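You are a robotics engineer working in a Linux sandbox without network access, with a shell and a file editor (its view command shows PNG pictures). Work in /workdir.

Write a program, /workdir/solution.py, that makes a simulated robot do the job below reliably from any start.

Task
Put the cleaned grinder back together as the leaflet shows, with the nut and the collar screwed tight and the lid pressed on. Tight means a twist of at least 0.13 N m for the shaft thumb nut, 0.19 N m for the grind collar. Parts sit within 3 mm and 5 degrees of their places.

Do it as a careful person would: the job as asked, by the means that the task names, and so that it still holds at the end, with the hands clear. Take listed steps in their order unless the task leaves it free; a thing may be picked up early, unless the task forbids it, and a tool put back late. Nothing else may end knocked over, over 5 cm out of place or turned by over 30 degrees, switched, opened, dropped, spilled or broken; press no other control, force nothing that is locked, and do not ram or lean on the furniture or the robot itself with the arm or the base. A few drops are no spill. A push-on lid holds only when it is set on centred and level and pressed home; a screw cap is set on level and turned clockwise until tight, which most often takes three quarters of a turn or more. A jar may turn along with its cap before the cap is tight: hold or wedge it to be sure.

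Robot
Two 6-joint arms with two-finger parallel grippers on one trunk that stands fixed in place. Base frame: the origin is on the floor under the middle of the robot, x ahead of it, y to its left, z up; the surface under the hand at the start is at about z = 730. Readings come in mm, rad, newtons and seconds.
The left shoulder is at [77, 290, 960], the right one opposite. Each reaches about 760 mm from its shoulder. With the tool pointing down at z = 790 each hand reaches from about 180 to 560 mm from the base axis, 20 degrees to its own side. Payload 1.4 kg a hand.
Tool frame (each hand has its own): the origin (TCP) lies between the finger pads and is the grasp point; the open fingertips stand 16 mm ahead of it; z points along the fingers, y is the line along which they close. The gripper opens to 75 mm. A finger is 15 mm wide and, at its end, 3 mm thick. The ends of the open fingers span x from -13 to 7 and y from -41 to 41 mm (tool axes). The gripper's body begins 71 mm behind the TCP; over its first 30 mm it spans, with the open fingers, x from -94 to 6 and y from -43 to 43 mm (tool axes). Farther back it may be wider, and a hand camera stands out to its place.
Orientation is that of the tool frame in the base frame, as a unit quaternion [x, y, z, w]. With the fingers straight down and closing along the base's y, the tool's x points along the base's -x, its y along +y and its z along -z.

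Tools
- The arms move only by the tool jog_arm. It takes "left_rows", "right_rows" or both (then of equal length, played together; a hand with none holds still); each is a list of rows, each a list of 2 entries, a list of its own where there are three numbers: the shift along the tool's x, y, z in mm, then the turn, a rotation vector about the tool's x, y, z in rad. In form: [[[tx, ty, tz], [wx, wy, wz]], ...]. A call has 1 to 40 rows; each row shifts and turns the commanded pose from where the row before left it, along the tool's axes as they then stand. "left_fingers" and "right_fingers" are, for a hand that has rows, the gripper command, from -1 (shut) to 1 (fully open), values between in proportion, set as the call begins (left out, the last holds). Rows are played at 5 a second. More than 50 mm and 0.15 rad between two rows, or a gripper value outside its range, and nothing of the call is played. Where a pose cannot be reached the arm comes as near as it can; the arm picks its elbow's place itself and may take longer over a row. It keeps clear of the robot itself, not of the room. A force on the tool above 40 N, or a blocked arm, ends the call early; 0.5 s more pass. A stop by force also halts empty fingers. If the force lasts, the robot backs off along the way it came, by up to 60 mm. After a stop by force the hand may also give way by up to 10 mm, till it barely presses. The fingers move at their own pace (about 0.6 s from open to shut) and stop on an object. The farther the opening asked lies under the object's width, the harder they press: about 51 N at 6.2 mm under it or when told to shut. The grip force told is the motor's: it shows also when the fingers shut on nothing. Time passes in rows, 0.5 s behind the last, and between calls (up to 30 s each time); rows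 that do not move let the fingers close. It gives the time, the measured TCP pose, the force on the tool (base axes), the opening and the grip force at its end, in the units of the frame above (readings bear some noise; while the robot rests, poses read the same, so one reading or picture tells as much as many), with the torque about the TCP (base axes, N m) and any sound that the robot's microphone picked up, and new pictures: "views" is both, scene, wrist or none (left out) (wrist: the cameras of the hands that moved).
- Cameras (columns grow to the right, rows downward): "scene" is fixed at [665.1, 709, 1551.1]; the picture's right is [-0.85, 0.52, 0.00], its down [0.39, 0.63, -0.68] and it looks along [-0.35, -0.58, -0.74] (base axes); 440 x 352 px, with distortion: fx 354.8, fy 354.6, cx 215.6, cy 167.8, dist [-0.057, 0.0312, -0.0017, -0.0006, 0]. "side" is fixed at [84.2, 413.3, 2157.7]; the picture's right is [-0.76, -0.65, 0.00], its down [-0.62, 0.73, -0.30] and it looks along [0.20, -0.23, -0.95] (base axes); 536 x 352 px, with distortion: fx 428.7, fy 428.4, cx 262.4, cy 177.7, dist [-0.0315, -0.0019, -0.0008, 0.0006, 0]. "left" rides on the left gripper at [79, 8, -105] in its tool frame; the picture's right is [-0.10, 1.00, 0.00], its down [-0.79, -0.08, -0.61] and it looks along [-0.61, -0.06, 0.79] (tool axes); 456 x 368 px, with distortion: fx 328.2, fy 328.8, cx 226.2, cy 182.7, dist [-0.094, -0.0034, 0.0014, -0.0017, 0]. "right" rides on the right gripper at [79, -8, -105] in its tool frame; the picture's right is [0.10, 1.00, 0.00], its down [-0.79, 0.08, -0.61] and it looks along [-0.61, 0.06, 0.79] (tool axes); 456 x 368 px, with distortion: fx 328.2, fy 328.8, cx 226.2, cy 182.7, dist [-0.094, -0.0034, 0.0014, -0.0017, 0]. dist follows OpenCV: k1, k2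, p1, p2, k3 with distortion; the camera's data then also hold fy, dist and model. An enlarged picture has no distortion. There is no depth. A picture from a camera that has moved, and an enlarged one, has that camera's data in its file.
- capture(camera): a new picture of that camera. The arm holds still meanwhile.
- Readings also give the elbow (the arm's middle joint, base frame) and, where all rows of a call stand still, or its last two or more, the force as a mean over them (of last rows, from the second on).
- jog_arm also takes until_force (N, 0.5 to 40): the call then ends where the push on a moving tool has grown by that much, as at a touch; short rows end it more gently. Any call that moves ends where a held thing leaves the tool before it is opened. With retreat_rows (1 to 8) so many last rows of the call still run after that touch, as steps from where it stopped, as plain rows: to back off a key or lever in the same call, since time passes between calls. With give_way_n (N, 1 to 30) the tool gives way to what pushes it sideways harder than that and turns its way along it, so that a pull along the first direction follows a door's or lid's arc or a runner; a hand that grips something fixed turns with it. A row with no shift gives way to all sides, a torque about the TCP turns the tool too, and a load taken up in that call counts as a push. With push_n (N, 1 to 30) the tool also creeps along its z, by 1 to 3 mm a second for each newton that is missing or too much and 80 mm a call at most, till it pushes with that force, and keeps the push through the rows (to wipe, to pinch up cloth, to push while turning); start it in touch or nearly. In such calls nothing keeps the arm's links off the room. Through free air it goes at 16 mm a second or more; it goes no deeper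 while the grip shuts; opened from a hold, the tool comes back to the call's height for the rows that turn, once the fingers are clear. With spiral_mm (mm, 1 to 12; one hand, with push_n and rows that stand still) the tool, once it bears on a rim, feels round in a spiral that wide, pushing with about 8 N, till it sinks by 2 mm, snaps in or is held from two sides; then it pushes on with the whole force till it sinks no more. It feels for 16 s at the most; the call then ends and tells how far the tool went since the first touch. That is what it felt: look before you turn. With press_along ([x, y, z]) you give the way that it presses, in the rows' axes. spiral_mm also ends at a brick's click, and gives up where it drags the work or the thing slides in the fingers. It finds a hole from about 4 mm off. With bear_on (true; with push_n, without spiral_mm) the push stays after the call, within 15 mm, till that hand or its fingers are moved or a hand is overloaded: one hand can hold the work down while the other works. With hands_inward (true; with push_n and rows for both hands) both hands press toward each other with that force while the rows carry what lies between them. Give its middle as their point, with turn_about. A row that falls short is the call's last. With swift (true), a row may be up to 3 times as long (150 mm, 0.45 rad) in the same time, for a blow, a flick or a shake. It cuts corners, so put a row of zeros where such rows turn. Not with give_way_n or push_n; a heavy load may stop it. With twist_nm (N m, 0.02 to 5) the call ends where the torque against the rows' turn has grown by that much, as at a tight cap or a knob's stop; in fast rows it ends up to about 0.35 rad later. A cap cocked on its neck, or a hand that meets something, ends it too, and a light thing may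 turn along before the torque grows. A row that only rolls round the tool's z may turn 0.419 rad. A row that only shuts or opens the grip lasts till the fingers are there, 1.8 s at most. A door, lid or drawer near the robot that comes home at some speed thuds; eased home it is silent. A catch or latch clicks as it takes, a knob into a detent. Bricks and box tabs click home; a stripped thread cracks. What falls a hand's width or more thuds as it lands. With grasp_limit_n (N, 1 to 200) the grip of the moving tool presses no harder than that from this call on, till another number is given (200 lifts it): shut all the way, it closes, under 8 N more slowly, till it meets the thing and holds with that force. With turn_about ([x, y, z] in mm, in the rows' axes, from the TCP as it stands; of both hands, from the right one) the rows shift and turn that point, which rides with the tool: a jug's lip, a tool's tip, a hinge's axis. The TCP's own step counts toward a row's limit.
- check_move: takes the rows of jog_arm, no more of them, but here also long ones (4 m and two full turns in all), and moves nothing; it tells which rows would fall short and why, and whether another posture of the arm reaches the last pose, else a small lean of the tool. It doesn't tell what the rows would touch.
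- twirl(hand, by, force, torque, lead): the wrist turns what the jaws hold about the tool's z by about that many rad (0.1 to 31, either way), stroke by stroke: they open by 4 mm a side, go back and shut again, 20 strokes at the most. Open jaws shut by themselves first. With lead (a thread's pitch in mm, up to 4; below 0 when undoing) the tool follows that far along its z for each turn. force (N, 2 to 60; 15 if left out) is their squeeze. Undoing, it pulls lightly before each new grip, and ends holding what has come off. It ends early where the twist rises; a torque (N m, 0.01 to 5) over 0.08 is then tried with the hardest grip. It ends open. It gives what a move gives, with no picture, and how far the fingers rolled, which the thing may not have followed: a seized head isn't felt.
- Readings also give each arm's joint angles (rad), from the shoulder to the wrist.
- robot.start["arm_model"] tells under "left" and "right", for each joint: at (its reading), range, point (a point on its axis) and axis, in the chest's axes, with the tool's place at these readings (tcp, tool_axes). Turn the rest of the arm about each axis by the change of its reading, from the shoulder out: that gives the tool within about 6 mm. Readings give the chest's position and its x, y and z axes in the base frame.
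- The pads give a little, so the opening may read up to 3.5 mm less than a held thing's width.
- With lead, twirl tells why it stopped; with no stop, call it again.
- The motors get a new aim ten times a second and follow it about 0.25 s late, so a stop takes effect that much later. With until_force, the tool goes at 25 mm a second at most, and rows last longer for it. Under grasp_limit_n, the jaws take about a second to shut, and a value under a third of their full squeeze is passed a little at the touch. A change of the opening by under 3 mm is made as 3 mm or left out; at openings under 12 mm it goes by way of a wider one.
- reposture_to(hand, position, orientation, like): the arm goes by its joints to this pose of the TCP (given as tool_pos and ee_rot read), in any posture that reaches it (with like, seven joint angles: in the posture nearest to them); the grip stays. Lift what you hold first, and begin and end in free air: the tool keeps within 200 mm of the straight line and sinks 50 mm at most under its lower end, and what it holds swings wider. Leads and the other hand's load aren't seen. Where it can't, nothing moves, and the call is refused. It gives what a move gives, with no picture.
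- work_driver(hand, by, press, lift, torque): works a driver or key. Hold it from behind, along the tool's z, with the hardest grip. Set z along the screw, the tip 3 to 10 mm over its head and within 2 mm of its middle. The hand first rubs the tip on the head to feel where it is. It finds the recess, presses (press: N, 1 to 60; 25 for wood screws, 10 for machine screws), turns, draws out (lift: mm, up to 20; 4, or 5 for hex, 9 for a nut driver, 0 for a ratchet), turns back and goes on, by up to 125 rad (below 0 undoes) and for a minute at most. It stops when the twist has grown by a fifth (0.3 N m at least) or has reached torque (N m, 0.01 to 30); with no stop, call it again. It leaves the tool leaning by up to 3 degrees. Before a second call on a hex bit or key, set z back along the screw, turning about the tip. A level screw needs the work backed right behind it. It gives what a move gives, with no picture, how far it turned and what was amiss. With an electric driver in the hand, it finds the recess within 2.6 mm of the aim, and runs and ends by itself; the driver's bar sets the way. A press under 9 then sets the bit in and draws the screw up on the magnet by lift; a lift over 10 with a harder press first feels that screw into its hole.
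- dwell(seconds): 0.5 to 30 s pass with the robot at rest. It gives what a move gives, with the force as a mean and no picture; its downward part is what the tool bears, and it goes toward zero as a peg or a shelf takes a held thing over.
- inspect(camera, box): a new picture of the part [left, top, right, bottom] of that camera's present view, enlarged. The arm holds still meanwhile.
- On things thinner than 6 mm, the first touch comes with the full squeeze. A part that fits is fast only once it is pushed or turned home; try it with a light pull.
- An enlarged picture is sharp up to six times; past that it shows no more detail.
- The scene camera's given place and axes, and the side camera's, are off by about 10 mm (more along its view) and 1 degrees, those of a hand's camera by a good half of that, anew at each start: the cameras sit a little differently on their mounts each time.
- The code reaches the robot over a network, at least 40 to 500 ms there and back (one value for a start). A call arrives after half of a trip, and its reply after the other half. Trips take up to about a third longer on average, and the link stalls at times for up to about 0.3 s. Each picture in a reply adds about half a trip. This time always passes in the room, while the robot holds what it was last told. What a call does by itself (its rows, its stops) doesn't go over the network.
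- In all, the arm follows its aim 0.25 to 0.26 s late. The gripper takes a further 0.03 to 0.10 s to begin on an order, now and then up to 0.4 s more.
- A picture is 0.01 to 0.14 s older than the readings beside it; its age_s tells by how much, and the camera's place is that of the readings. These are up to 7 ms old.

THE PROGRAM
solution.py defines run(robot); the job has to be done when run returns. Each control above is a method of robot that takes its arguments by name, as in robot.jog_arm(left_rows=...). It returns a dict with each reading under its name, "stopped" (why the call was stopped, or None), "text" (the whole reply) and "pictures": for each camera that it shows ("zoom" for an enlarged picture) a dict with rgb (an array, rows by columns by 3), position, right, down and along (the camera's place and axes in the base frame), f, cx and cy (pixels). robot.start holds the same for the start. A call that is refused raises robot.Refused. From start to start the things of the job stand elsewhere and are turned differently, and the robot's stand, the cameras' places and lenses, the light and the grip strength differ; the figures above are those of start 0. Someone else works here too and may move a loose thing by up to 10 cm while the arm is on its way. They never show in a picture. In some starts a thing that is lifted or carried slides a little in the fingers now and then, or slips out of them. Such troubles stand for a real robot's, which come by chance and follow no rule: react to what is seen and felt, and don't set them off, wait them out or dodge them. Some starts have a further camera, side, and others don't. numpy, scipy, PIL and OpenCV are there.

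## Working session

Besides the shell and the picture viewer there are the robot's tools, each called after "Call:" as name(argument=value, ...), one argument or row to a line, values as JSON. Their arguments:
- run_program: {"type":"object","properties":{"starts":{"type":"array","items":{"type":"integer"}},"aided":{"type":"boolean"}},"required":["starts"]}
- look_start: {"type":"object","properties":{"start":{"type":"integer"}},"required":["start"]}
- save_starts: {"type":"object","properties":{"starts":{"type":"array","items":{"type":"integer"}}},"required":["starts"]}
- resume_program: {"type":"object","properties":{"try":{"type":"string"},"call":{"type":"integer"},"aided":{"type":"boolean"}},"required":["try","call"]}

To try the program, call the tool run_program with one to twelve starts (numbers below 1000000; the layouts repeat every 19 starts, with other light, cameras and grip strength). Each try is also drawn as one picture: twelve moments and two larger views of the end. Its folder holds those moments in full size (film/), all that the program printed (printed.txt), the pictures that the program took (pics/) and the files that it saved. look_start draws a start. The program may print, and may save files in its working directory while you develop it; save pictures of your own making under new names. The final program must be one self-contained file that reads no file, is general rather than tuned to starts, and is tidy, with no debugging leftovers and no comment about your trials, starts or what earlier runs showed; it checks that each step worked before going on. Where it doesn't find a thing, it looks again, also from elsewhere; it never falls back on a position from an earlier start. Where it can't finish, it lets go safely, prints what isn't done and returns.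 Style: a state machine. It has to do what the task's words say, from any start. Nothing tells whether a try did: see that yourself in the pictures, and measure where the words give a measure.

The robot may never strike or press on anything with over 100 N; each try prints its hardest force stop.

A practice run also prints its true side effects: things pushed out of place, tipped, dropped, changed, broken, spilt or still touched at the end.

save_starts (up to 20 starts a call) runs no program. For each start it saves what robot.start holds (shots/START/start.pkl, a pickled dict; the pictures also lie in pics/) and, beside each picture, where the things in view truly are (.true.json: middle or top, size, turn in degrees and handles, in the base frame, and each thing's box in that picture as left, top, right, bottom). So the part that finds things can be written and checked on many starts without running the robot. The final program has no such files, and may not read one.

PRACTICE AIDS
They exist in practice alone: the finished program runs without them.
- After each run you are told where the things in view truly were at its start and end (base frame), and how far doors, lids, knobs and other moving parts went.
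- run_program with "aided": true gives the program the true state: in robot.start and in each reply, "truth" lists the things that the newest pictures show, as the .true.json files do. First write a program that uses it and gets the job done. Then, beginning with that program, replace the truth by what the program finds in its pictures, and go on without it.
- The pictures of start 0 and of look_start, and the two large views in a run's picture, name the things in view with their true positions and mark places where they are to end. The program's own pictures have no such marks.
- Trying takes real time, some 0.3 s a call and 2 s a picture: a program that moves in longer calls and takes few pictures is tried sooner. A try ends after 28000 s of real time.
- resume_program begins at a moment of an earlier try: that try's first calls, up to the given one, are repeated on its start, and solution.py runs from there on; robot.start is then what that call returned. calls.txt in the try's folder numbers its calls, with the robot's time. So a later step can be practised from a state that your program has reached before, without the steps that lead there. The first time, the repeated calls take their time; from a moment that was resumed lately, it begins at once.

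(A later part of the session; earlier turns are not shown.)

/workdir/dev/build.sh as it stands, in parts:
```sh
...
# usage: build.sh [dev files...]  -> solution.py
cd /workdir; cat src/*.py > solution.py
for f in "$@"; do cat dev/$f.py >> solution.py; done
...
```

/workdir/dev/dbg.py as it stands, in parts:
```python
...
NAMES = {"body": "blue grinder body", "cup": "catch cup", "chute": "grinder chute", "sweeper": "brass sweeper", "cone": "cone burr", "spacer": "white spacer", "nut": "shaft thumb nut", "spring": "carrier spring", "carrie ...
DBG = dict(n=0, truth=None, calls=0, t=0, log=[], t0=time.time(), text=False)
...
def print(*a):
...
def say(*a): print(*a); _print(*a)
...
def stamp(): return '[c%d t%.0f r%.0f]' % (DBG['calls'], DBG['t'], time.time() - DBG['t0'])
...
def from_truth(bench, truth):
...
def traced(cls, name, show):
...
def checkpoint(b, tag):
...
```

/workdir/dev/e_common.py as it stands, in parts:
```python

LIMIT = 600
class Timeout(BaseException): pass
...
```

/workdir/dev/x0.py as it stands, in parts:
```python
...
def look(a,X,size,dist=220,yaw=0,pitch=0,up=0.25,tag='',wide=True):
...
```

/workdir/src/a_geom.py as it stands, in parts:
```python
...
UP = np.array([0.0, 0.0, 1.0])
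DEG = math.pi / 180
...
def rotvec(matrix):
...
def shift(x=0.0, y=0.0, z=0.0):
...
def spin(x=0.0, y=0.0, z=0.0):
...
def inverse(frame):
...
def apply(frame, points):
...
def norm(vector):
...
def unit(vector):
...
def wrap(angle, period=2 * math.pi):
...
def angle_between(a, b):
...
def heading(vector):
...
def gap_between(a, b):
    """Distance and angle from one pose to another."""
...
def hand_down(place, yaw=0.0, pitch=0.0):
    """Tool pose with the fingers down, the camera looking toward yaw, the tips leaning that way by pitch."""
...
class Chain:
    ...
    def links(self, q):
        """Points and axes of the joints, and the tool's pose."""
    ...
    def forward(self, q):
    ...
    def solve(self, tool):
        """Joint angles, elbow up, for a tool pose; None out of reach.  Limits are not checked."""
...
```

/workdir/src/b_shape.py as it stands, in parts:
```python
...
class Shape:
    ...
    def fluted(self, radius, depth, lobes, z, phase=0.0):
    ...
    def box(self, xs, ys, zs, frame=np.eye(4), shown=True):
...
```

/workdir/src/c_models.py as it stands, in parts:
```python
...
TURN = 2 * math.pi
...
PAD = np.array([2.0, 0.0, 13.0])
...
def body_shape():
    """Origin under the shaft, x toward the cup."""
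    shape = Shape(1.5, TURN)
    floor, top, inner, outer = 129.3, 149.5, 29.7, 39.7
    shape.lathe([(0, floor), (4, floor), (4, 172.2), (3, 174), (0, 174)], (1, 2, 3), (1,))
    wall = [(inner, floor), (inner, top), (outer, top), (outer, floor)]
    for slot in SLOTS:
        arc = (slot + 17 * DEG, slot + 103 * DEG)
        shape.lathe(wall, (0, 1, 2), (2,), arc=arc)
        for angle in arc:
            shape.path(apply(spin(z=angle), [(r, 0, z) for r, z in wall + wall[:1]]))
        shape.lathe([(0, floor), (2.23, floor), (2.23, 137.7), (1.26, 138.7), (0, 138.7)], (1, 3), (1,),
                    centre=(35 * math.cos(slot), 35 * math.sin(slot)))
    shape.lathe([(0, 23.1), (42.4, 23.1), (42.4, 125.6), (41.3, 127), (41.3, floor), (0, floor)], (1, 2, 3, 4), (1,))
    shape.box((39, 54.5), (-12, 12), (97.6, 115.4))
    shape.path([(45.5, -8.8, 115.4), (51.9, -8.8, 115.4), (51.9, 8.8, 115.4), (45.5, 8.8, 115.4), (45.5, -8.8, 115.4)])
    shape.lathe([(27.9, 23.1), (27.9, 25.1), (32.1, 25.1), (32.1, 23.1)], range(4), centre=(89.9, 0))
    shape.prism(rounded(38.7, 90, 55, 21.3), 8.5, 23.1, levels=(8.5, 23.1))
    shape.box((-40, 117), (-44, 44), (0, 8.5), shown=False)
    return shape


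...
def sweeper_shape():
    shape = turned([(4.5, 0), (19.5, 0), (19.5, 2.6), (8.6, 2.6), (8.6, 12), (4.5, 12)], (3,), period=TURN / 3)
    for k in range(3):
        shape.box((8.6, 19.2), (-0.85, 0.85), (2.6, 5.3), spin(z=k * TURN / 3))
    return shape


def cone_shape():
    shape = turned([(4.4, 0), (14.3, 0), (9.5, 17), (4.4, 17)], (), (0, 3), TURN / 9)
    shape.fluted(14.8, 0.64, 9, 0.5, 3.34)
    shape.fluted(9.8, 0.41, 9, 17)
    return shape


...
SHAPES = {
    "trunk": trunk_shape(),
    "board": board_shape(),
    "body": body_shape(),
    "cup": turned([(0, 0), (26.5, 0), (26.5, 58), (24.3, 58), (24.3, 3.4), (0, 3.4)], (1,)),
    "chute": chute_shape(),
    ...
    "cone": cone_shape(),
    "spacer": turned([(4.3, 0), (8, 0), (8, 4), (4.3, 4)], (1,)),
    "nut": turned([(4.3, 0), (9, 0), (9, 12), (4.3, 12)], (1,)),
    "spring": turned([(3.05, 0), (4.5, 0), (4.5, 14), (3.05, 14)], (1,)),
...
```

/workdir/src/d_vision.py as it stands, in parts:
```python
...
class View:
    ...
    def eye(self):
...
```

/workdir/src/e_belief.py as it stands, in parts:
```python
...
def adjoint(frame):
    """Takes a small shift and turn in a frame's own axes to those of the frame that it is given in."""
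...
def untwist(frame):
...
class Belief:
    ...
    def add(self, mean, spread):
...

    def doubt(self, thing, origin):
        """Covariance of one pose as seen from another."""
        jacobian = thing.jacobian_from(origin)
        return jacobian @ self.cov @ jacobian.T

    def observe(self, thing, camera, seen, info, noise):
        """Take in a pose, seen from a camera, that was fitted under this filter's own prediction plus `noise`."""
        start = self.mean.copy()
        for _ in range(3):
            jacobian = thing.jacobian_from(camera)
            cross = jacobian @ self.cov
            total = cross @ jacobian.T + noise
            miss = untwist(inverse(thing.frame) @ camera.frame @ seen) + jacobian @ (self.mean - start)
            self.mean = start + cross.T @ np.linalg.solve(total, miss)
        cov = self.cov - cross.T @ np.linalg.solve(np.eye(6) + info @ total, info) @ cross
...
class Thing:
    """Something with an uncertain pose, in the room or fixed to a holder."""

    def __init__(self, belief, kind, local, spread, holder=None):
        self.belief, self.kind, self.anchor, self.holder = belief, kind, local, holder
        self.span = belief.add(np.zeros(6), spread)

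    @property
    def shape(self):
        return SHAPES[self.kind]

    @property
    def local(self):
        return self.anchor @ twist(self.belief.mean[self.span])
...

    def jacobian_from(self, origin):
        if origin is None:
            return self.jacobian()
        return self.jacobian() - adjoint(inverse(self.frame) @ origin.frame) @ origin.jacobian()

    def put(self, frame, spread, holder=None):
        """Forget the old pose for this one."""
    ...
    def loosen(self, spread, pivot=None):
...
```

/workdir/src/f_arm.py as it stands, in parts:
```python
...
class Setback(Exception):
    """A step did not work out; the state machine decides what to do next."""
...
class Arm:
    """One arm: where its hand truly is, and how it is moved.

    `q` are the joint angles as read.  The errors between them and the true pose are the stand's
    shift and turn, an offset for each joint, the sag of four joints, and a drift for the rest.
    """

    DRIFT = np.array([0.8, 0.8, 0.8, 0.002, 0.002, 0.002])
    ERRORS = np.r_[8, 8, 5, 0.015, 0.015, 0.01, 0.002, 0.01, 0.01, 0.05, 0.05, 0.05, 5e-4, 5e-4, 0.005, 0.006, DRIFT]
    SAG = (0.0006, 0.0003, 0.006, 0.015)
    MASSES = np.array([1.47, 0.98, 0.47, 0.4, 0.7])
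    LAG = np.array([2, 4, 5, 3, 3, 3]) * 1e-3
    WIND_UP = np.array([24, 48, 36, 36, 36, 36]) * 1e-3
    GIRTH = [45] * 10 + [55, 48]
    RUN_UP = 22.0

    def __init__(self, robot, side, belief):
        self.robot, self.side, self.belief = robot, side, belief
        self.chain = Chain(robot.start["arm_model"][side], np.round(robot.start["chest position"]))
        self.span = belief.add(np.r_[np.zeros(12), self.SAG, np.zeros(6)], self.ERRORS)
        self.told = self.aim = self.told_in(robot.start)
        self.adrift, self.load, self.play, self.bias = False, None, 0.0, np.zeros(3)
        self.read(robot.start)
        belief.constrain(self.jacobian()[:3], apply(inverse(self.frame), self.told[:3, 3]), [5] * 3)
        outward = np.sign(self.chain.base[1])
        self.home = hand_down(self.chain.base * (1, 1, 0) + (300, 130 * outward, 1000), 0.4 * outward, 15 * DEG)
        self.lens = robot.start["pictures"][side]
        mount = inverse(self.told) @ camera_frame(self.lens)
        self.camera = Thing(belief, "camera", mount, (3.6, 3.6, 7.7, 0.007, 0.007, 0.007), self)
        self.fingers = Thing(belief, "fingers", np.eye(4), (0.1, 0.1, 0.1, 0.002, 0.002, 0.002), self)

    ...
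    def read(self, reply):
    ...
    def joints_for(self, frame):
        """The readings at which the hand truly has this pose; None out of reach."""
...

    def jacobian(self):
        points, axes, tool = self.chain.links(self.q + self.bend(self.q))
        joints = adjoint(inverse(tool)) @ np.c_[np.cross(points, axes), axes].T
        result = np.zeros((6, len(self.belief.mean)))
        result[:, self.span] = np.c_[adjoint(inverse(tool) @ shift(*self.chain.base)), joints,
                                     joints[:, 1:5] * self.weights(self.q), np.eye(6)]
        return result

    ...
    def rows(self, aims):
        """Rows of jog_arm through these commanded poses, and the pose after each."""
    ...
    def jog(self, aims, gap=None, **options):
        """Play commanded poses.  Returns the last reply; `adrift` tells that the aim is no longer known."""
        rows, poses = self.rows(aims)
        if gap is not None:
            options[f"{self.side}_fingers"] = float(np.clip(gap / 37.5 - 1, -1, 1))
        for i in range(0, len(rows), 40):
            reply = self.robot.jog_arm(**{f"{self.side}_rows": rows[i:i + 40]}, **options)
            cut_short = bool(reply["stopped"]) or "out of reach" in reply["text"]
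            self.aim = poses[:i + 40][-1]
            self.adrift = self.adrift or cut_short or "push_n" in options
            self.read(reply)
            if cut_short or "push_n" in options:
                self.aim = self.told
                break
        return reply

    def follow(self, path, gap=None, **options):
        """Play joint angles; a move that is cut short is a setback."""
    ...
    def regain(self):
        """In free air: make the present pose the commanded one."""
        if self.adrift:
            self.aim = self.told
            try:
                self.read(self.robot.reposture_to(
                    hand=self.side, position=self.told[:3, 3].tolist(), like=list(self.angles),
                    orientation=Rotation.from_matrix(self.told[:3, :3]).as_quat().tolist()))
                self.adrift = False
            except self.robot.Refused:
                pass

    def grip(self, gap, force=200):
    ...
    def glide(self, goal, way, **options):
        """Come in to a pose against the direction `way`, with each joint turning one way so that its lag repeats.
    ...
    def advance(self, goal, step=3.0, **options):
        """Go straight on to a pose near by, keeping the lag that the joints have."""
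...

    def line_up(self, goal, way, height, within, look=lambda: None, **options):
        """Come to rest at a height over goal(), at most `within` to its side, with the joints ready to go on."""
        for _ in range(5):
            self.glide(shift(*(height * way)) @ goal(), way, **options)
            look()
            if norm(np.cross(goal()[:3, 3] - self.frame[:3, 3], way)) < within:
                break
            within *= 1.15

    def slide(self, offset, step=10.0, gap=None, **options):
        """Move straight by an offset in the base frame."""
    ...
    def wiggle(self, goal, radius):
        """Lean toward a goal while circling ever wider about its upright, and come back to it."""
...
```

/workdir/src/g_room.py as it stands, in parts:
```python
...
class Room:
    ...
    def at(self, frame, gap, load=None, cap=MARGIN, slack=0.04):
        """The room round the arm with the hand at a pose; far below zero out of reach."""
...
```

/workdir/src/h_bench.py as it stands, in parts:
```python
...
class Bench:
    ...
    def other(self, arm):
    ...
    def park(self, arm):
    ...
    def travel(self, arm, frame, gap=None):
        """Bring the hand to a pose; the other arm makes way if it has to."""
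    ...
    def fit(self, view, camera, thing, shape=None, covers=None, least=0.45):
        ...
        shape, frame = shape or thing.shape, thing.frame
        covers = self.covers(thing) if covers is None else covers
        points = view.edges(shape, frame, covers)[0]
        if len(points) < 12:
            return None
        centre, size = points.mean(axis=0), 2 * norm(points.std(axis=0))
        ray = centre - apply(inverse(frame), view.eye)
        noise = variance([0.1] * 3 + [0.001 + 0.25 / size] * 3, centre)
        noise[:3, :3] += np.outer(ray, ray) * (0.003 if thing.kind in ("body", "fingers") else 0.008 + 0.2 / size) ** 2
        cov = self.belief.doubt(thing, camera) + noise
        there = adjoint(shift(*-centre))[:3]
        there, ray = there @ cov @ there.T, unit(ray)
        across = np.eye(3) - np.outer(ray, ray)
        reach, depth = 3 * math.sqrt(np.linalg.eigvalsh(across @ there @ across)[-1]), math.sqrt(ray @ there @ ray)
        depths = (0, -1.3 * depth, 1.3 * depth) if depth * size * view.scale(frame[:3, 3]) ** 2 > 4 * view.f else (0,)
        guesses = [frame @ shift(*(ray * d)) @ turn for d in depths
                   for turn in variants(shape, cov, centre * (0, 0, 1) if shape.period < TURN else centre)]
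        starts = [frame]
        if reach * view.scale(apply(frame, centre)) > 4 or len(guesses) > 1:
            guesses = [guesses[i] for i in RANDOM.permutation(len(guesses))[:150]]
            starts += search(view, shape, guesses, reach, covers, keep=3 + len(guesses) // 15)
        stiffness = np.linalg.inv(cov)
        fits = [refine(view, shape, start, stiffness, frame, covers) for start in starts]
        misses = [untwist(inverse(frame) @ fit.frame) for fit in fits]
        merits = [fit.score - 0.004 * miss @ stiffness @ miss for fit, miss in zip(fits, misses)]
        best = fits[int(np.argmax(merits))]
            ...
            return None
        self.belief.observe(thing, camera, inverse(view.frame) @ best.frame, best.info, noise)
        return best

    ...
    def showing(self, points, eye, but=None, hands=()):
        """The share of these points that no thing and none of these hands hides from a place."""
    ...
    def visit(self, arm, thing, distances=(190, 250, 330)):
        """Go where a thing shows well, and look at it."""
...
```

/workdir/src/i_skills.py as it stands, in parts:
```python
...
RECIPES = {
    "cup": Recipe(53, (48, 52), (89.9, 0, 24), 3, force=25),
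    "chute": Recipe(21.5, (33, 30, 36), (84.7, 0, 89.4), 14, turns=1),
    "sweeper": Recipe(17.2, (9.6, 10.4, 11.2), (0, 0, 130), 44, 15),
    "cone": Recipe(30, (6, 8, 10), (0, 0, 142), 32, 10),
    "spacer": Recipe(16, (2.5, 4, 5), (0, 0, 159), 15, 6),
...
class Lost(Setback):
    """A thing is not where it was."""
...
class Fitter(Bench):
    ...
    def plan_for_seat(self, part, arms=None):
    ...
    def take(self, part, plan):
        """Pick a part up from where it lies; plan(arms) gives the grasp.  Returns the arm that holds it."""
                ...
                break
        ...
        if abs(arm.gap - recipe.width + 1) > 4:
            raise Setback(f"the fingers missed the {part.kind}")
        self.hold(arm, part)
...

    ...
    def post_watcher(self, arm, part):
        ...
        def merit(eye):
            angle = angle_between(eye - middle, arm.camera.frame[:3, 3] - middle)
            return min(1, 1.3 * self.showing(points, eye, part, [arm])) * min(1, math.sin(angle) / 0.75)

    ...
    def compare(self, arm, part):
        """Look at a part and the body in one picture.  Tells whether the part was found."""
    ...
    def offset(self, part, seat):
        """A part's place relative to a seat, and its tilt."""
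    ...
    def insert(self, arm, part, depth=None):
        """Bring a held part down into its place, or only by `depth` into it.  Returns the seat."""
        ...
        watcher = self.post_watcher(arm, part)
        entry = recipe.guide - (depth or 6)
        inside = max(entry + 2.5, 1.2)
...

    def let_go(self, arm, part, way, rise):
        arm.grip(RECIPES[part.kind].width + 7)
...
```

```bash
cd /workdir; mkdir -p bak; cp -r src bak/src_0520; python3 - <<'E'
import re
def sub(f, a, b, n=1):
    s=open(f).read(); assert a in s, (f, a); open(f,'w').write(s.replace(a,b) if n==0 else s.replace(a,b,n))
f='src/c_models.py'
sub(f,"floor, top, inner, outer = 129.3, 149.5, 29.7, 39.7","floor, top, inner, outer = 129.8, 150.0, 29.7, 39.7")
sub(f,"(4, 172.2), (3, 174), (0, 174)]","(4, 172.6), (3, 174.3), (0, 174.3)]")
sub(f,"(2.23, 137.7), (1.26, 138.7), (0, 138.7)]","(2.23, 138.2), (1.26, 139.2), (0, 139.2)]")
sub(f,"[(0, 23.1), (42.4, 23.1), (42.4, 125.6), (41.3, 127), (41.3, floor), (0, floor)]","[(0, 23.6), (42.4, 23.6), (42.4, 126.1), (41.3, 127.5), (41.3, floor), (0, floor)]")
sub(f,"(97.6, 115.4))","(98.1, 115.9))")
sub(f,"""    shape.path([(45.5, -8.8, 115.4), (51.9, -8.8, 115.4), (51.9, 8.8, 115.4), (45.5, 8.8, 115.4), (45.5, -8.8, 115.4)])""","""    shape.path([(x, y, 115.9) for x, y in ((45.5, -8.8), (51.9, -8.8), (51.9, 8.8), (45.5, 8.8), (45.5, -8.8))])""")
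sub(f,"[(27.9, 23.1), (27.9, 25.1), (32.1, 25.1), (32.1, 23.1)]","[(27.9, 23.6), (27.9, 25.6), (32.1, 25.6), (32.1, 23.6)]")
sub(f,"8.5, 23.1, levels=(8.5, 23.1))","9, 23.6, levels=(9, 23.6))")
sub(f,"(0, 8.5), shown=False)","(0, 9), shown=False)")
sub(f,"[(4.5, 0), (19.5, 0), (19.5, 2.6), (8.6, 2.6), (8.6, 12), (4.5, 12)]","[(4.65, 0), (19.8, 0), (19.8, 2.45), (8.85, 2.45), (8.85, 12), (4.65, 12)]")
sub(f,"shape.box((8.6, 19.2), (-0.85, 0.85), (2.6, 5.3)","shape.box((8.85, 19.55), (-0.92, 0.92), (2.45, 5.2)")
sub(f,"[(4.4, 0), (14.3, 0), (9.5, 17), (4.4, 17)]","[(4.55, 0), (14.3, 0), (9.7, 17.2), (4.55, 17.2)]")
sub(f,"shape.fluted(14.8, 0.64, 9, 0.5, 3.34)","shape.fluted(14.9, 0.63, 9, 0.3, 3.13)")
sub(f,"shape.fluted(9.8, 0.41, 9, 17)","shape.fluted(10.1, 0.43, 9, 17.2)")
sub(f,"[(4.3, 0), (8, 0), (8, 4), (4.3, 4)]","[(4.55, 0.2), (8.3, 0.2), (8.3, 3.8), (4.55, 3.8)]")
sub(f,"[(4.3, 0), (9, 0), (9, 12), (4.3, 12)]","[(4.25, 0), (9, 0), (8.85, 11.85), (4.25, 11.85)]")

f='src/e_belief.py'
sub(f,'''    def doubt(self, thing, origin):
        """Covariance of one pose as seen from another."""
        jacobian = thing.jacobian_from(origin)
        return jacobian @ self.cov @ jacobian.T

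    def observe(self, thing, camera, seen, info, noise):
        """Take in a pose, seen from a camera, that was fitted under this filter's own prediction plus `noise`."""
        start = self.mean.copy()
        for _ in range(3):
            jacobian = thing.jacobian_from(camera)
            cross = jacobian @ self.cov
            total = cross @ jacobian.T + noise
            miss = untwist(inverse(thing.frame) @ camera.frame @ seen) + jacobian @ (self.mean - start)
''','''    def doubt(self, thing, origin, ray=np.zeros(3)):
        """Covariance of one pose as seen from another."""
        jacobian = thing.jacobian_from(origin, ray)
        return jacobian @ self.cov @ jacobian.T

    def observe(self, thing, camera, ray, seen, info, noise):
        """Take in a pose, seen along a ray, that was fitted under this filter's own prediction plus `noise`."""
        start = self.mean.copy()
        for _ in range(3):
            jacobian = thing.jacobian_from(camera, ray)
            cross = jacobian @ self.cov
            total = cross @ jacobian.T + noise
            miss = untwist(inverse(thing.apparent(ray)) @ camera.frame @ seen) + jacobian @ (self.mean - start)
''')
sub(f,'''    """Something with an uncertain pose, in the room or fixed to a holder."""
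''','''    """Something with an uncertain pose, in the room or fixed to a holder.

    Its model may be a little too large or too small, so that it seems farther or nearer than it is.
    """
''')
sub(f,'''        self.span = belief.add(np.zeros(6), spread)
''','''        self.span = belief.add(np.zeros(6), spread)
        self.size = belief.add([0], [0.002 + 0.3 / norm(self.shape.high - self.shape.low) if kind in SHAPES else 0.001])
''')
sub(f,'''    def jacobian(self):
        """How the pose''','''    def apparent(self, ray):
        """The pose that it seems to have to a camera whose ray to it, in its own axes, is this one."""
        return self.frame @ shift(*(ray * self.belief.mean[self.size]))

    def jacobian(self):
        """How the pose''')
sub(f,'''    def jacobian_from(self, origin):
        if origin is None:
            return self.jacobian()
        return self.jacobian() - adjoint(inverse(self.frame) @ origin.frame) @ origin.jacobian()
''','''    def jacobian_from(self, origin, ray=np.zeros(3)):
        result = self.jacobian()
        result[:3, self.size] = ray[:, None]
        return result - adjoint(inverse(self.frame) @ origin.frame) @ origin.jacobian() if origin else result
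''')

f='src/h_bench.py'
sub(f,'''        noise[:3, :3] += np.outer(ray, ray) * (0.003 if thing.kind in ("body", "fingers") else 0.008 + 0.2 / size) ** 2
        cov = self.belief.doubt(thing, camera) + noise
        there = adjoint(shift(*-centre))[:3]
        there, ray = there @ cov @ there.T, unit(ray)
        across = np.eye(3) - np.outer(ray, ray)
        reach, depth = 3 * math.sqrt(np.linalg.eigvalsh(across @ there @ across)[-1]), math.sqrt(ray @ there @ ray)
''','''        noise[:3, :3] += np.outer(ray, ray) * (0.003 if thing.kind in ("body", "fingers") else 0.004 + 0.2 / size) ** 2
        frame, cov = thing.apparent(ray), self.belief.doubt(thing, camera, ray) + noise
        there = adjoint(shift(*-centre))[:3]
        there, along = there @ cov @ there.T, unit(ray)
        across = np.eye(3) - np.outer(along, along)
        reach, depth = 3 * math.sqrt(np.linalg.eigvalsh(across @ there @ across)[-1]), math.sqrt(along @ there @ along)
''')
sub(f,"guesses = [frame @ shift(*(ray * d))","guesses = [frame @ shift(*(along * d))")
sub(f,"self.belief.observe(thing, camera, inverse","self.belief.observe(thing, camera, ray, inverse")

f='src/f_arm.py'
sub(f,"        self.adrift, self.load, self.play, self.bias = False, None, 0.0, np.zeros(3)\n","        self.adrift, self.load, self.play, self.bias, self.played = True, None, 0.0, np.zeros(3), 0\n")
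sub(f,"        rows, poses = self.rows(aims)\n","        rows, poses = self.rows(aims)\n        self.played += len(rows)\n")
sub(f,'''        """In free air: make the present pose the commanded one."""
        if self.adrift:
            self.aim = self.told
            try:
                self.read(self.robot.reposture_to(
                    hand=self.side, position=self.told[:3, 3].tolist(), like=list(self.angles),
                    orientation=Rotation.from_matrix(self.told[:3, :3]).as_quat().tolist()))
                self.adrift = False
''','''        """In free air: make sure of the commanded pose, which is lost at a stop and creeps over many rows."""
        if self.adrift or self.played > 150:
            self.aim = self.told if self.adrift else self.aim
            try:
                self.read(self.robot.reposture_to(
                    hand=self.side, position=self.aim[:3, 3].tolist(), like=list(self.angles),
                    orientation=Rotation.from_matrix(self.aim[:3, :3]).as_quat().tolist()))
                self.adrift, self.played = False, 0
''')
sub(f,'''    def line_up(self, goal, way, height, within, look=lambda: None, **options):
        """Come to rest at a height over goal(), at most `within` to its side, with the joints ready to go on."""
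        for _ in range(5):
            self.glide(shift(*(height * way)) @ goal(), way, **options)
            look()
''','''    def line_up(self, goal, way, height, within, look=lambda: None, **options):
        """Come to rest at a height over goal(), at most `within` to its side, with the joints ready to go on."""
        looked = None
        for _ in range(5):
            self.glide(shift(*(height * way)) @ goal(), way, **options)
            if looked is None or gap_between(looked, self.frame)[0] > 3:
                looked = self.frame
                look()
''')
E
cat >> src/f_arm.py <<'E'

    def lean(self, point, force):
        """How far the joints are told to go on so that a point of the hand presses with a force."""
        points, axes, _ = self.chain.links(self.q)
        torques = (np.cross(apply(self.told, point) - points, force) * axes).sum(axis=1) / 1000
        return torques * (1 / self.STIFFNESS + np.r_[0, self.SAG, 0])
E
python3 - <<'E'
def sub(f, a, b, n=1):
    s=open(f).read(); assert a in s, (f, a); open(f,'w').write(s.replace(a,b) if n==0 else s.replace(a,b,n))
import os; os.chdir('/workdir')
sub('src/f_arm.py',"    MASSES =","    STIFFNESS = np.array([80, 80, 80, 10, 10, 10])\n    MASSES =")
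f='src/i_skills.py'
sub(f,"return min(1, 1.3 * self.showing(points, eye, part, [arm])) * min(1, math.sin(angle) / 0.75)","return min(1, 1.25 * self.showing(points, eye, part, [arm])) ** 1.5 * min(1, math.sin(angle) / 0.75)")
s=open(f).read()
i=s.index("        entry = recipe.guide - (depth or 6)"); j=s.index("    def let_go")
s=s[:i]+'''        last = recipe.guide - depth if depth else drop
        for _ in range(4):
            arm.line_up(goal, way, clear, 0.8, lambda: [self.compare(camera, part) for camera in (arm, watcher) if camera])
            for height, radius in ((max(recipe.guide - 5, last), 4), (last, 2.5)):
                aim = shift(*((height - 2) * way)) @ goal()
                if self.offset(part, seat)[0][2] > height - 1:
                    arm.advance(aim, 2 if height > recipe.guide - 6 else 4)
                if self.offset(part, seat)[0][2] > height + 1:
                    arm.wiggle(shift(*(-2 * way)) @ aim, radius)
                if self.offset(part, seat)[0][2] > height + 1.5:
                    break
            else:
                return seat
            part.loosen((0.5, 0.5, 1, 0.04, 0.04, 0.03), apply(inverse(part.local), PAD))
        raise Setback(f"the {part.kind} does not go in")

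'''+s[j:]
open(f,'w').write(s)
E
cat > src/j_fasten.py <<'E'


# ---------------------------------------------------------------- screwing and pressing

@dataclass
class Thread:
    """A thread's lead, the height over the seat at which it takes, the grip, and the wrist's extra lag when tight."""

    lead: float
    start: float
    force: float
    lag: float


THREADS = {"nut": Thread(1.25, 7.2, 200, 1.35 * DEG), "collar": Thread(2.0, 8.0, 35, 2.6 * DEG)}
TIP = np.array([5.0, 0.0, 16.0])


def longest_run(flags):
    """First and last index of the longest stretch of true flags; None if there is none."""
    runs = [list(group) for flag, group in itertools.groupby(range(len(flags)), flags.__getitem__) if flag]
    return max(((run[0], run[-1]) for run in runs), key=lambda ends: ends[1] - ends[0], default=None)


class Fastener(Fitter):
    """Turning and pressing along the shaft, with a hand that may have to lean to get there."""

    def on_shaft(self, part, local, angle, height):
        """The pose of a hand that holds a part so, at an angle and a height over its seat."""
        return self.body.frame @ shift(*RECIPES[part.kind].seat) @ shift(z=height) @ spin(z=angle) @ local

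    def stroke_ends(self, arm, part, local, heights):
        """The angles from and to which a hand can turn a part clockwise; None if it cannot."""
        room, opening = self.room(arm, [part], alone=True), RECIPES[part.kind].width + 10
        radial = heading(-apply(inverse(self.body.frame), arm.chain.base)) - heading(local[:3, 1]) + TURN / 4
        angles = radial + np.linspace(1.2, -1.2, 21)
        run = longest_run([all(room.at(self.on_shaft(part, local, angle, height), opening, cap=2, slack=0.07) > 1
                               for height in heights) for angle in angles])
        return run and (angles[run[0]], angles[run[1]])

    def turn(self, arm, part, local, angles, heights, press=0.0, **options):
        """Swing the hand about the shaft between two angles and heights; on the way it may bear down by `press` mm."""
        shares = np.linspace(0, 1, 2 + int(abs(angles[1] - angles[0]) / 0.135))
        shares = np.r_[shares[1:-1], 1 - 0.3 * shares[1], 1]
        dips = np.r_[np.full(len(shares) - 1, press), 0]
        path = [arm.joints_for(shift(*arm.bias) @ self.on_shaft(part, local, np.interp(share, (0, 1), angles),
                                                                np.interp(share, (0, 1), heights) - dip))
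                for share, dip in zip(shares, dips)]
        if min(map(arm.chain.slack, path)) < 0:
            raise Setback(f"the {arm.side} arm cannot turn the {part.kind}")
        if min(map(self.room(arm).from_robot, path)) < 30:
            self.park(self.other(arm))
        arm.jog([arm.chain.forward(q) for q in path], **options)

    def lag(self, arm):
        """How far the hand trails a clockwise turn about the shaft."""
        return float(rotvec(arm.told @ inverse(arm.aim)) @ self.body.frame[:3, 2])

    def start_thread(self, arm, part, seat):
        """Turn a held part back and then on while bearing on it, so that its thread takes."""
        local, height = inverse(part.local), self.offset(part, seat)[0][2]
        ends = self.stroke_ends(arm, part, local, (height, height - 3))
        if ends:
            now = ends[0] + wrap(heading((inverse(self.body.frame) @ part.frame)[:3, 0]) - ends[0] + 1) - 1
            self.turn(arm, part, local, (now, ends[0]), (height, height), 6)
            self.turn(arm, part, local, ends, (height, min(height, THREADS[part.kind].start)), 8)

    def plan_strokes(self, part):
        """The arm, its hold and the ends of its strokes for screwing a part on."""
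        choices, heights = [], (0, THREADS[part.kind].start + 3, 30 + Arm.RUN_UP)
        for arm in self.arms:
            for pitch in range(5, 55, 5):
                local = hand_down((0, 0, RECIPES[part.kind].pads[0]), 0, pitch * DEG) @ shift(*-PAD)
                ends = self.stroke_ends(arm, part, local, heights)
                if ends:
                    choices.append((ends[0] - ends[1] - pitch / 25, len(choices), arm, local, ends))
                    if ends[0] - ends[1] > 2:
                        break
        if not choices:
            raise Setback(f"no hand can turn the {part.kind}")
        return max(choices)[2:]

    def screw(self, part):
        """Screw a part on, stroke by stroke, till the fingers slip on it with the wrist wound up."""
        recipe, thread = RECIPES[part.kind], THREADS[part.kind]
        arm, local, (first, last) = self.plan_strokes(part)
        seat, way, opening = shift(*recipe.seat), self.body.frame[:3, 2], min(75, recipe.width + 10)

        def height():
            return max(self.offset(part, seat)[0][2], 0)

        def start():
            return self.on_shaft(part, local, first, height())

        self.travel(arm, shift(*((15 + arm.RUN_UP) * way)) @ start(), opening)
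        arm.line_up(start, way, 15, 1.2, lambda: self.compare(arm, part))
        arm.advance(start())
        lags, turned, looked = [], 0.0, 0.0
        while turned < (thread.start / thread.lead + 3) * TURN:
            top = height()
            sunk = min(top, thread.lead * (first - last) / TURN)
            before = self.lag(arm)
            arm.grip(0, thread.force)
            if abs(arm.gap - recipe.width + 1) > 4:
                raise Setback(f"the fingers missed the {part.kind}")
            marks, lag = np.linspace(0, 1, 4 if top < 1.5 * thread.lead or len(lags) < 3 else 2), []
            for span in zip(marks, marks[1:]):
                if not arm.adrift:
                    self.turn(arm, part, local, first + np.multiply(span, last - first), top - np.multiply(span, sunk),
                              8 if top > thread.start - 0.5 else 0)
                    lag.append(self.lag(arm) - before)
            arm.grip(opening)
            part.put(self.body.frame @ seat @ shift(z=top - sunk), (0.2, 0.2, 0.7, 0.01, 0.01, 1), self.body)
            turned += first - last
            if len(lag) == 3 and not arm.adrift:
                lags.append(lag)
                if top < 1.5 * thread.lead and np.max(lag - np.median(lags[:3], axis=0)) > thread.lag:
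                    arm.slide(35 * way)
                    return
            arm.regain()
            now = wrap(heading((inverse(self.body.frame) @ arm.frame @ inverse(local))[:3, 0]) - last) + last
            self.turn(arm, part, local, (now, first), (top - sunk, top - sunk))
            if turned - looked > TURN:
                looked = turned
                if not self.compare(arm, part):
                    raise Lost(part)
            for _ in range(3):
                miss = start()[:3, 3] - arm.frame[:3, 3]
                arm.bias = arm.bias + 0.7 * np.clip(miss, -4, 4)
                if norm(miss) < 2:
                    break
                self.turn(arm, part, local, (first, first), (height(), height()))
        raise Setback(f"the {part.kind} does not get tight")

    def press(self, part, force):
        """Press on the middle of a part's top with the shut fingertips."""
        way, choices = self.body.frame[:3, 2], []

        def goal(yaw, pitch):
            return self.body.frame @ hand_down((0, 0, (part.local @ part.shape.high.take([0, 1, 2, 2]))[2]), yaw, pitch) @ shift(*-TIP)

        top = apply(part.local, (0, 0, part.shape.high[2]))
        for arm, pitch in itertools.product(self.arms, np.arange(5, 65, 5) * DEG):
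            local = hand_down(top, heading(-apply(inverse(self.body.frame), arm.chain.base)), pitch) @ shift(*-TIP)
            room = self.room(arm, [part], alone=True)
            if all(room.at(shift(*(h * way)) @ self.body.frame @ local, 0, slack=0.1) > 3 for h in (-5, 10 + arm.RUN_UP)):
                choices.append((pitch, len(choices), arm, local))
        if not choices:
            raise Setback(f"no hand can press the {part.kind}")
        _, _, arm, local = min(choices)
        self.travel(arm, shift(*((10 + arm.RUN_UP) * way)) @ self.body.frame @ local, 0)
        arm.line_up(lambda: self.body.frame @ local, way, 10, 1.5, lambda: self.compare(arm, part))
        arm.advance(shift(*(-3 * way)) @ self.body.frame @ local)
        touch, lean = arm.chain.solve(arm.aim), arm.lean(TIP, -force * way)
        shares = np.linspace(0, 1, 13)[1:]
        reply = arm.jog([arm.chain.forward(touch + share * lean) for share in np.r_[shares, 1, 1, 1]])
        if not arm.adrift:
            arm.follow([touch + share * lean for share in 1 - shares])
        arm.slide(30 * way)
        return reply
E
python3 - <<'E'
s=open('/workdir/src/j_fasten.py').read()
i=s.index("        def goal(yaw, pitch):"); j=s.index("        top = apply(part.local")
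open('/workdir/src/j_fasten.py','w').write(s[:i].rstrip()+"\n"+s[j:])
E
cat >> dev/dbg.py <<'E'
traced(Fastener, 'lag', lambda s, r, t, arm: '%.2f T %s gap %.1f' % (r / DEG, arm.torque, arm.gap))
traced(Fastener, 'plan_strokes', lambda s, r, t, part: '%.1fs %s pitch %.0f range %.2f' % (t, r[0].side, angle_between(r[1][:3, 2], -UP) / DEG, r[2][0] - r[2][1]))
traced(Fastener, 'turn', lambda s, r, t, arm, part, local, angles, heights, *a, **k: '%s %s %s pad %s bias %s %s' % (np.array(angles), np.array(heights), a, apply(inverse(s.body.frame) @ arm.frame, PAD), arm.bias, truth_of(part.kind)))
def truth_of(kind): return [(t['centre'], t['yaw'], t['tilt']) for t in DBG['truth'] or [] if t['name'] == NAMES[kind]]
DBG['wrench'] = []
_read = Arm.read
def read_dbg(self, reply):
    _read(self, reply)
    if not self.adrift: DBG['wrench'].append((self.side, self.chain.solve(self.aim), self.q, reply[self.side + '_contact_force'], self.torque))
Arm.read = read_dbg
def save_log(): pickle.dump(DBG['log'], open('log.pkl', 'wb')); pickle.dump(DBG['wrench'], open('wrench.pkl', 'wb'))
E
cat > dev/e_asm.py <<'E'

LIMIT = 2000
def setup(robot):
    b = Fastener(robot); b.T = from_truth(b, robot.start['truth']); b.body = b.T['body'][0]
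    return b
def do(b, part, depth=None):
    say('==', part.kind, stamp())
    arm = b.take(part, lambda arms: b.plan_for_seat(part, arms))
    seat = b.insert(arm, part, depth)
    if depth: b.start_thread(arm, part, seat)
    h = b.offset(part, seat)[0][2] if depth else 0
    b.let_go(arm, part, b.body.frame[:3, 2], RECIPES[part.kind].guide + 25)
    part.put(b.body.frame @ seat @ shift(z=h), (1, 1, 2, .04, .04, 1 if RECIPES[part.kind].turns > 3 else 0.1), b.body)
    b.compare(arm, part); b.compare(b.other(arm), part); b.offset(part, seat); print('   truth', truth_of(part.kind))
    checkpoint(b, part.kind)
def work(robot):
    b = setup(robot); L, R = b.arms; T = b.T
    b.park(R); b.visit(L, b.body, (260, 330))
    for k in ('sweeper', 'cone', 'spacer'): do(b, T[k][0])
    do(b, T['nut'][0], 3); b.screw(T['nut'][0]); checkpoint(b, 'tight')
    for p in T['spring']: do(b, p)
    do(b, T['carrier'][0]); do(b, T['ring'][0])
E
dev/build.sh dbg e_common e_asm; sed -i 's/^LIMIT = 600/LIMIT = 600/' dev/e_common.py
```

```text
1937 solution.py
```

Call:
run_program(
  starts=[7,11,1,10],
  aided=true,
)

```text
start 7: the program ran to its end; ended at 479 s after 255 calls; force stops 0; side effects: none; picture: runs/029_start7/film.png
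truly, at the start (base frame, mm): blue grinder body middle [313.0, -20.0, 827.0], turned -91.0 degrees; catch cup middle [318.0, 86.0, 769.0], turned -47.0 degrees; grinder chute middle [207.0, 203.0, 757.0], turned 138.0 degrees; brass sweeper middle [211.0, 424.0, 736.0], turned 117.0 degrees; cone burr middle [363.0, 276.0, 748.0], turned -31.0 degrees; white spacer middle [325.0, 355.0, 750.0], turned -91.0 degrees; carrier spring middle [417.0, 77.0, 747.0], turned -23.0 degrees; carrier spring middle [279.0, 237.0, 747.0], turned 149.0 degrees; carrier spring middle [391.0, 110.0, 747.0], turned 26.0 degrees; red burr carrier middle [349.0, 179.0, 752.0], turned -88.0 degrees; ring burr middle [348.0, 426.0, 741.0], turned -57.0 degrees; orange bean guard middle [182.0, -314.0, 755.0], turned -90.0 degrees; blue hopper middle [266.0, -391.0, 758.0], turned 19.0 degrees; rubber bellows middle [420.0, -240.0, 759.0], turned -74.0 degrees; shaft thumb nut middle [422.0, 291.0, 746.0], turned -173.0 degrees; grind collar middle [280.0, -165.0, 762.0], turned 176.0 degrees
truly, at the end (base frame, mm): blue grinder body middle [312.0, -20.0, 827.0], turned -92.0 degrees; catch cup middle [318.0, 86.0, 769.0], turned -47.0 degrees; grinder chute middle [207.0, 203.0, 757.0], turned 138.0 degrees; brass sweeper middle [351.0, -22.0, 876.0], turned 103.0 degrees; cone burr middle [350.0, -22.0, 890.0], turned -83.0 degrees; white spacer middle [351.0, -21.0, 901.0], turned -158.0 degrees; carrier spring middle [417.0, 77.0, 747.0], turned -23.0 degrees; carrier spring middle [279.0, 237.0, 747.0], turned 149.0 degrees; carrier spring middle [391.0, 110.0, 747.0], turned 26.0 degrees; red burr carrier middle [349.0, 179.0, 752.0], turned -88.0 degrees; ring burr middle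 [348.0, 426.0, 741.0], turned -57.0 degrees; orange bean guard middle [182.0, -314.0, 755.0], turned -90.0 degrees; blue hopper middle [266.0, -391.0, 758.0], turned 19.0 degrees; rubber bellows middle [420.0, -240.0, 759.0], turned -74.0 degrees; shaft thumb nut middle [350.0, -21.0, 909.0], turned 106.0 degrees; grind collar middle [280.0, -165.0, 762.0], turned 176.0 degrees
== sweeper [c5 t9 r11]
CHECKPOINT sweeper call 37 [c37 t63 r78]
== cone [c37 t63 r78]
CHECKPOINT cone call 58 [c58 t104 r131]
== spacer [c58 t104 r131]
CHECKPOINT spacer call 84 [c84 t143 r185]
== nut [c84 t143 r185]
CHECKPOINT nut call 114 [c114 t193 r249]
Traceback (most recent call last):
  File "solution.py", line 1913, in run
    try: work(robot)
         ~~~~^^^^^^^
  File "solution.py", line 1935, in work
    do(b, T['nut'][0], 3); b.screw(T['nut'][0]); checkpoint(b, 'tight')
                           ~~~~~~~^^^^^^^^^^^^^
  File "solution.py", line 1771, in screw
    raise Setback(f"the {part.kind} does not get tight")
<run_path>.Setback: the nut does not get tight

[c255 t479 r730]

start 11: the program ran to its end; ended at 413 s after 225 calls; force stops 0; side effects: gr spring0 is still touched; picture: runs/029_start11/film.png
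truly, at the start (base frame, mm): blue grinder body middle [377.0, -5.0, 827.0], turned -90.0 degrees; catch cup middle [352.0, 194.0, 769.0], turned -95.0 degrees; grinder chute middle [494.0, -8.0, 757.0], turned 177.0 degrees; brass sweeper middle [221.0, 369.0, 741.0], turned 139.0 degrees; cone burr middle [314.0, 322.0, 748.0], turned -79.0 degrees; white spacer middle [380.0, 370.0, 750.0], turned -90.0 degrees; carrier spring middle [339.0, 262.0, 747.0], turned -48.0 degrees; carrier spring middle [455.0, 119.0, 747.0], turned 48.0 degrees; carrier spring middle [389.0, 141.0, 747.0], turned -172.0 degrees; red burr carrier middle [482.0, 179.0, 752.0], turned -169.0 degrees; ring burr middle [492.0, 410.0, 751.0], turned -111.0 degrees; orange bean guard middle [227.0, -267.0, 751.0], turned 127.0 degrees; blue hopper middle [357.0, -307.0, 758.0], turned -165.0 degrees; rubber bellows middle [435.0, -216.0, 759.0], turned 87.0 degrees; shaft thumb nut middle [222.0, 292.0, 736.0], turned -46.0 degrees; grind collar middle [328.0, -134.0, 762.0], turned -72.0 degrees
truly, at the end (base frame, mm): blue grinder body middle [377.0, -5.0, 827.0], turned -90.0 degrees; catch cup middle [352.0, 194.0, 769.0], turned -95.0 degrees; grinder chute middle [494.0, -8.0, 757.0], turned 177.0 degrees; brass sweeper middle [415.0, -5.0, 876.0], turned -180.0 degrees; cone burr middle [415.0, -5.0, 890.0], turned -125.0 degrees; white spacer middle [415.0, -5.0, 901.0], turned -145.0 degrees; carrier spring middle [398.0, -35.0, 913.0], turned -72.0 degrees; carrier spring middle [455.0, 119.0, 747.0], turned 48.0 degrees; carrier spring middle [389.0, 141.0, 747.0], turned -172.0 degrees; red burr carrier middle [482.0, 179.0, 752.0], turned -169.0 degrees; ring burr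 middle [492.0, 410.0, 751.0], turned -111.0 degrees; orange bean guard middle [227.0, -267.0, 751.0], turned 127.0 degrees; blue hopper middle [357.0, -307.0, 758.0], turned -165.0 degrees; rubber bellows middle [435.0, -216.0, 759.0], turned 87.0 degrees; shaft thumb nut middle [415.0, -5.0, 909.0], turned 13.0 degrees; grind collar middle [328.0, -134.0, 762.0], turned -72.0 degrees
== sweeper [c5 t8 r7]
CHECKPOINT sweeper call 42 [c42 t64 r80]
== cone [c42 t64 r80]
CHECKPOINT cone call 67 [c67 t106 r126]
== spacer [c67 t106 r126]
CHECKPOINT spacer call 90 [c90 t140 r174]
== nut [c90 t140 r174]
CHECKPOINT nut call 121 [c121 t178 r221]
CHECKPOINT tight call 213 [c213 t379 r532]
== spring [c213 t379 r532]
Traceback (most recent call last):
  File "solution.py", line 1913, in run
    try: work(robot)
         ~~~~^^^^^^^
  File "solution.py", line 1936, in work
    for p in T['spring']: do(b, p)
                          ~~^^^^^^
  File "solution.py", line 1924, in do
    seat = b.insert(arm, part, depth)
  File "solution.py", line 1610, in insert
    raise Setback(f"the {part.kind} cannot be seated as it is held")
<run_path>.Setback: the spring cannot be seated as it is held

[c225 t413 r575]

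start 1: the program ran to its end; ended at 216 s after 114 calls; force stops 0; side effects: none; picture: runs/029_start1/film.png
truly, at the start (base frame, mm): blue grinder body middle [506.0, -80.0, 827.0], turned 85.0 degrees; catch cup middle [453.0, 53.0, 769.0], turned -115.0 degrees; grinder chute middle [649.0, 15.0, 757.0], turned -4.0 degrees; brass sweeper middle [427.0, 218.0, 746.0], turned -147.0 degrees; cone burr middle [379.0, 394.0, 738.0], turned -122.0 degrees; white spacer middle [477.0, 319.0, 750.0], turned -90.0 degrees; carrier spring middle [550.0, 28.0, 747.0], turned 59.0 degrees; carrier spring middle [520.0, 150.0, 747.0], turned 94.0 degrees; carrier spring middle [555.0, 172.0, 747.0], turned 82.0 degrees; red burr carrier middle [598.0, 114.0, 752.0], turned -90.0 degrees; ring burr middle [629.0, 206.0, 751.0], turned 149.0 degrees; orange bean guard middle [327.0, -365.0, 752.0], turned -28.0 degrees; blue hopper middle [496.0, -428.0, 758.0], turned 83.0 degrees; rubber bellows middle [639.0, -256.0, 759.0], turned -32.0 degrees; shaft thumb nut middle [537.0, 375.0, 736.0], turned -30.0 degrees; grind collar middle [498.0, -232.0, 762.0], turned 31.0 degrees
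truly, at the end (base frame, mm): blue grinder body middle [506.0, -80.0, 827.0], turned 85.0 degrees; catch cup middle [453.0, 53.0, 769.0], turned -115.0 degrees; grinder chute middle [649.0, 15.0, 757.0], turned -4.0 degrees; brass sweeper middle [468.0, -77.0, 876.0], turned -155.0 degrees; cone burr middle [468.0, -77.0, 890.0], turned -175.0 degrees; white spacer middle [468.0, -77.0, 901.0], turned -123.0 degrees; carrier spring middle [550.0, 28.0, 747.0], turned 59.0 degrees; carrier spring middle [520.0, 150.0, 747.0], turned 94.0 degrees; carrier spring middle [555.0, 172.0, 747.0], turned 82.0 degrees; red burr carrier middle [598.0, 114.0, 752.0], turned -90.0 degrees; ring burr middle [629.0, 206.0, 751.0], turned 149.0 degrees; orange bean guard middle [327.0, -365.0, 752.0], turned -28.0 degrees; blue hopper middle [496.0, -428.0, 758.0], turned 83.0 degrees; rubber bellows middle [639.0, -256.0, 759.0], turned -32.0 degrees; shaft thumb nut middle [538.0, 374.0, 736.0], turned -22.0 degrees; grind collar middle [498.0, -232.0, 762.0], turned 31.0 degrees
== sweeper [c5 t9 r9]
CHECKPOINT sweeper call 39 [c39 t74 r88]
== cone [c39 t74 r88]
CHECKPOINT cone call 72 [c72 t135 r165]
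== spacer [c72 t135 r165]
CHECKPOINT spacer call 99 [c99 t188 r243]
== nut [c99 t188 r243]
913, in run
    try: work(robot)
         ~~~~^^^^^^^
  File "solution.py", line 1935, in work
    do(b, T['nut'][0], 3); b.screw(T['nut'][0]); checkpoint(b, 'tight')
    ~~^^^^^^^^^^^^^^^^^^^
  File "solution.py", line 1923, in do
    arm = b.take(part, lambda arms: b.plan_for_seat(part, arms))
  File "solution.py", line 1549, in take
    arm.slide(30 * way)
    ~~~~~~~~~^^^^^^^^^^
  File "solution.py", line 1102, in slide
    self.follow(path + self.LAG * np.clip((path[-1] - self.q) / 0.01, -1, 1), gap, **options)
    ~~~~~~~~~~~^^^^^^^^^^^^^^^^^^^^^^^^^^^^^^^^^^^^^^^^^^^^^^^^^^^^^^^^^^^^^^^^^^^^^^^^^^^^^^
  File "solution.py", line 1023, in follow
    raise Setback(f"the {self.side} arm was stopped: {reply['stopped'] or 'out of reach'}")
<run_path>.Setback: the left arm was stopped: stopped in row 3 (left hand): the held thing left the tool; the commanded pose is now the measured one

[c114 t216 r265]

start 10: the program ran to its end; ended at 213 s after 115 calls; force stops 0; side effects: none; picture: runs/029_start10/film.png
truly, at the start (base frame, mm): blue grinder body middle [477.0, -5.0, 827.0], turned -90.0 degrees; catch cup middle [447.0, 97.0, 769.0], turned 12.0 degrees; grinder chute middle [677.0, 65.0, 744.0], turned 138.0 degrees; brass sweeper middle [335.0, 370.0, 744.0], turned -123.0 degrees; cone burr middle [548.0, 441.0, 738.0], turned 43.0 degrees; white spacer middle [480.0, 370.0, 750.0], turned -90.0 degrees; carrier spring middle [467.0, 237.0, 747.0], turned 180.0 degrees; carrier spring middle [432.0, 213.0, 747.0], turned -41.0 degrees; carrier spring middle [505.0, 198.0, 747.0], turned 170.0 degrees; red burr carrier middle [575.0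, 115.0, 752.0], turned 21.0 degrees; ring burr middle [348.0, 451.0, 741.0], turned -147.0 degrees; orange bean guard middle [331.0, -258.0, 752.0], turned 163.0 degrees; blue hopper middle [636.0, -331.0, 758.0], turned 169.0 degrees; rubber bellows middle [670.0, -220.0, 757.0], turned 101.0 degrees; shaft thumb nut middle [553.0, 374.0, 746.0], turned 9.0 degrees; grind collar middle [415.0, -155.0, 762.0], turned -90.0 degrees
truly, at the end (base frame, mm): blue grinder body middle [477.0, -5.0, 827.0], turned -90.0 degrees; catch cup middle [447.0, 97.0, 769.0], turned 12.0 degrees; grinder chute middle [677.0, 65.0, 744.0], turned 138.0 degrees; brass sweeper middle [515.0, -6.0, 876.0], turned 120.0 degrees; cone burr middle [515.0, -6.0, 890.0], turned -51.0 degrees; white spacer middle [515.0, -6.0, 901.0], turned -118.0 degrees; carrier spring middle [467.0, 237.0, 747.0], turned 180.0 degrees; carrier spring middle [432.0, 213.0, 747.0], turned -41.0 degrees; carrier spring middle [505.0, 198.0, 747.0], turned 170.0 degrees; red burr carrier middle [575.0, 115.0, 752.0], turned 21.0 degrees; ring burr middle [348.0, 451.0, 741.0], turned -147.0 degrees; orange bean guard middle [331.0, -258.0, 752.0], turned 163.0 degrees; blue hopper middle [636.0, -331.0, 758.0], turned 169.0 degrees; rubber bellows middle [670.0, -220.0, 757.0], turned 101.0 degrees; shaft thumb nut middle [515.0, -5.0, 916.0], turned -98.0 degrees; grind collar middle [415.0, -155.0, 762.0], turned -90.0 degrees
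== sweeper [c5 t9 r11]
CHECKPOINT sweeper call 37 [c37 t69 r85]
== cone [c37 t69 r85]
CHECKPOINT cone call 63 [c63 t120 r147]
== spacer [c63 t120 r147]
CHECKPOINT spacer call 91 [c91 t165 r208]
== nut [c91 t165 r208]
Traceback (most recent call last):
  File "solution.py", line 1913, in run
    try: work(robot)
         ~~~~^^^^^^^
  File "solution.py", line 1935, in work
    do(b, T['nut'][0], 3); b.screw(T['nut'][0]); checkpoint(b, 'tight')
    ~~^^^^^^^^^^^^^^^^^^^
  File "solution.py", line 1927, in do
    b.let_go(arm, part, b.body.frame[:3, 2], RECIPES[part.kind].guide + 25)
    ~~~~~~~~^^^^^^^^^^^^^^^^^^^^^^^^^^^^^^^^^^^^^^^^^^^^^^^^^^^^^^^^^^^^^^^
  File "solution.py", line 1638, in let_go
    arm.slide(rise * way)
    ~~~~~~~~~^^^^^^^^^^^^
  File "solution.py", line 1101, in slide
    path = self.line(self.frame, offset, np.arange(1, count + 1) / count)
  File "solution.py", line 1062, in line
    raise Setback(f"the {self.side} arm cannot reach there")
<run_path>.Setback: the left arm cannot reach there

[c115 t213 r275]
```

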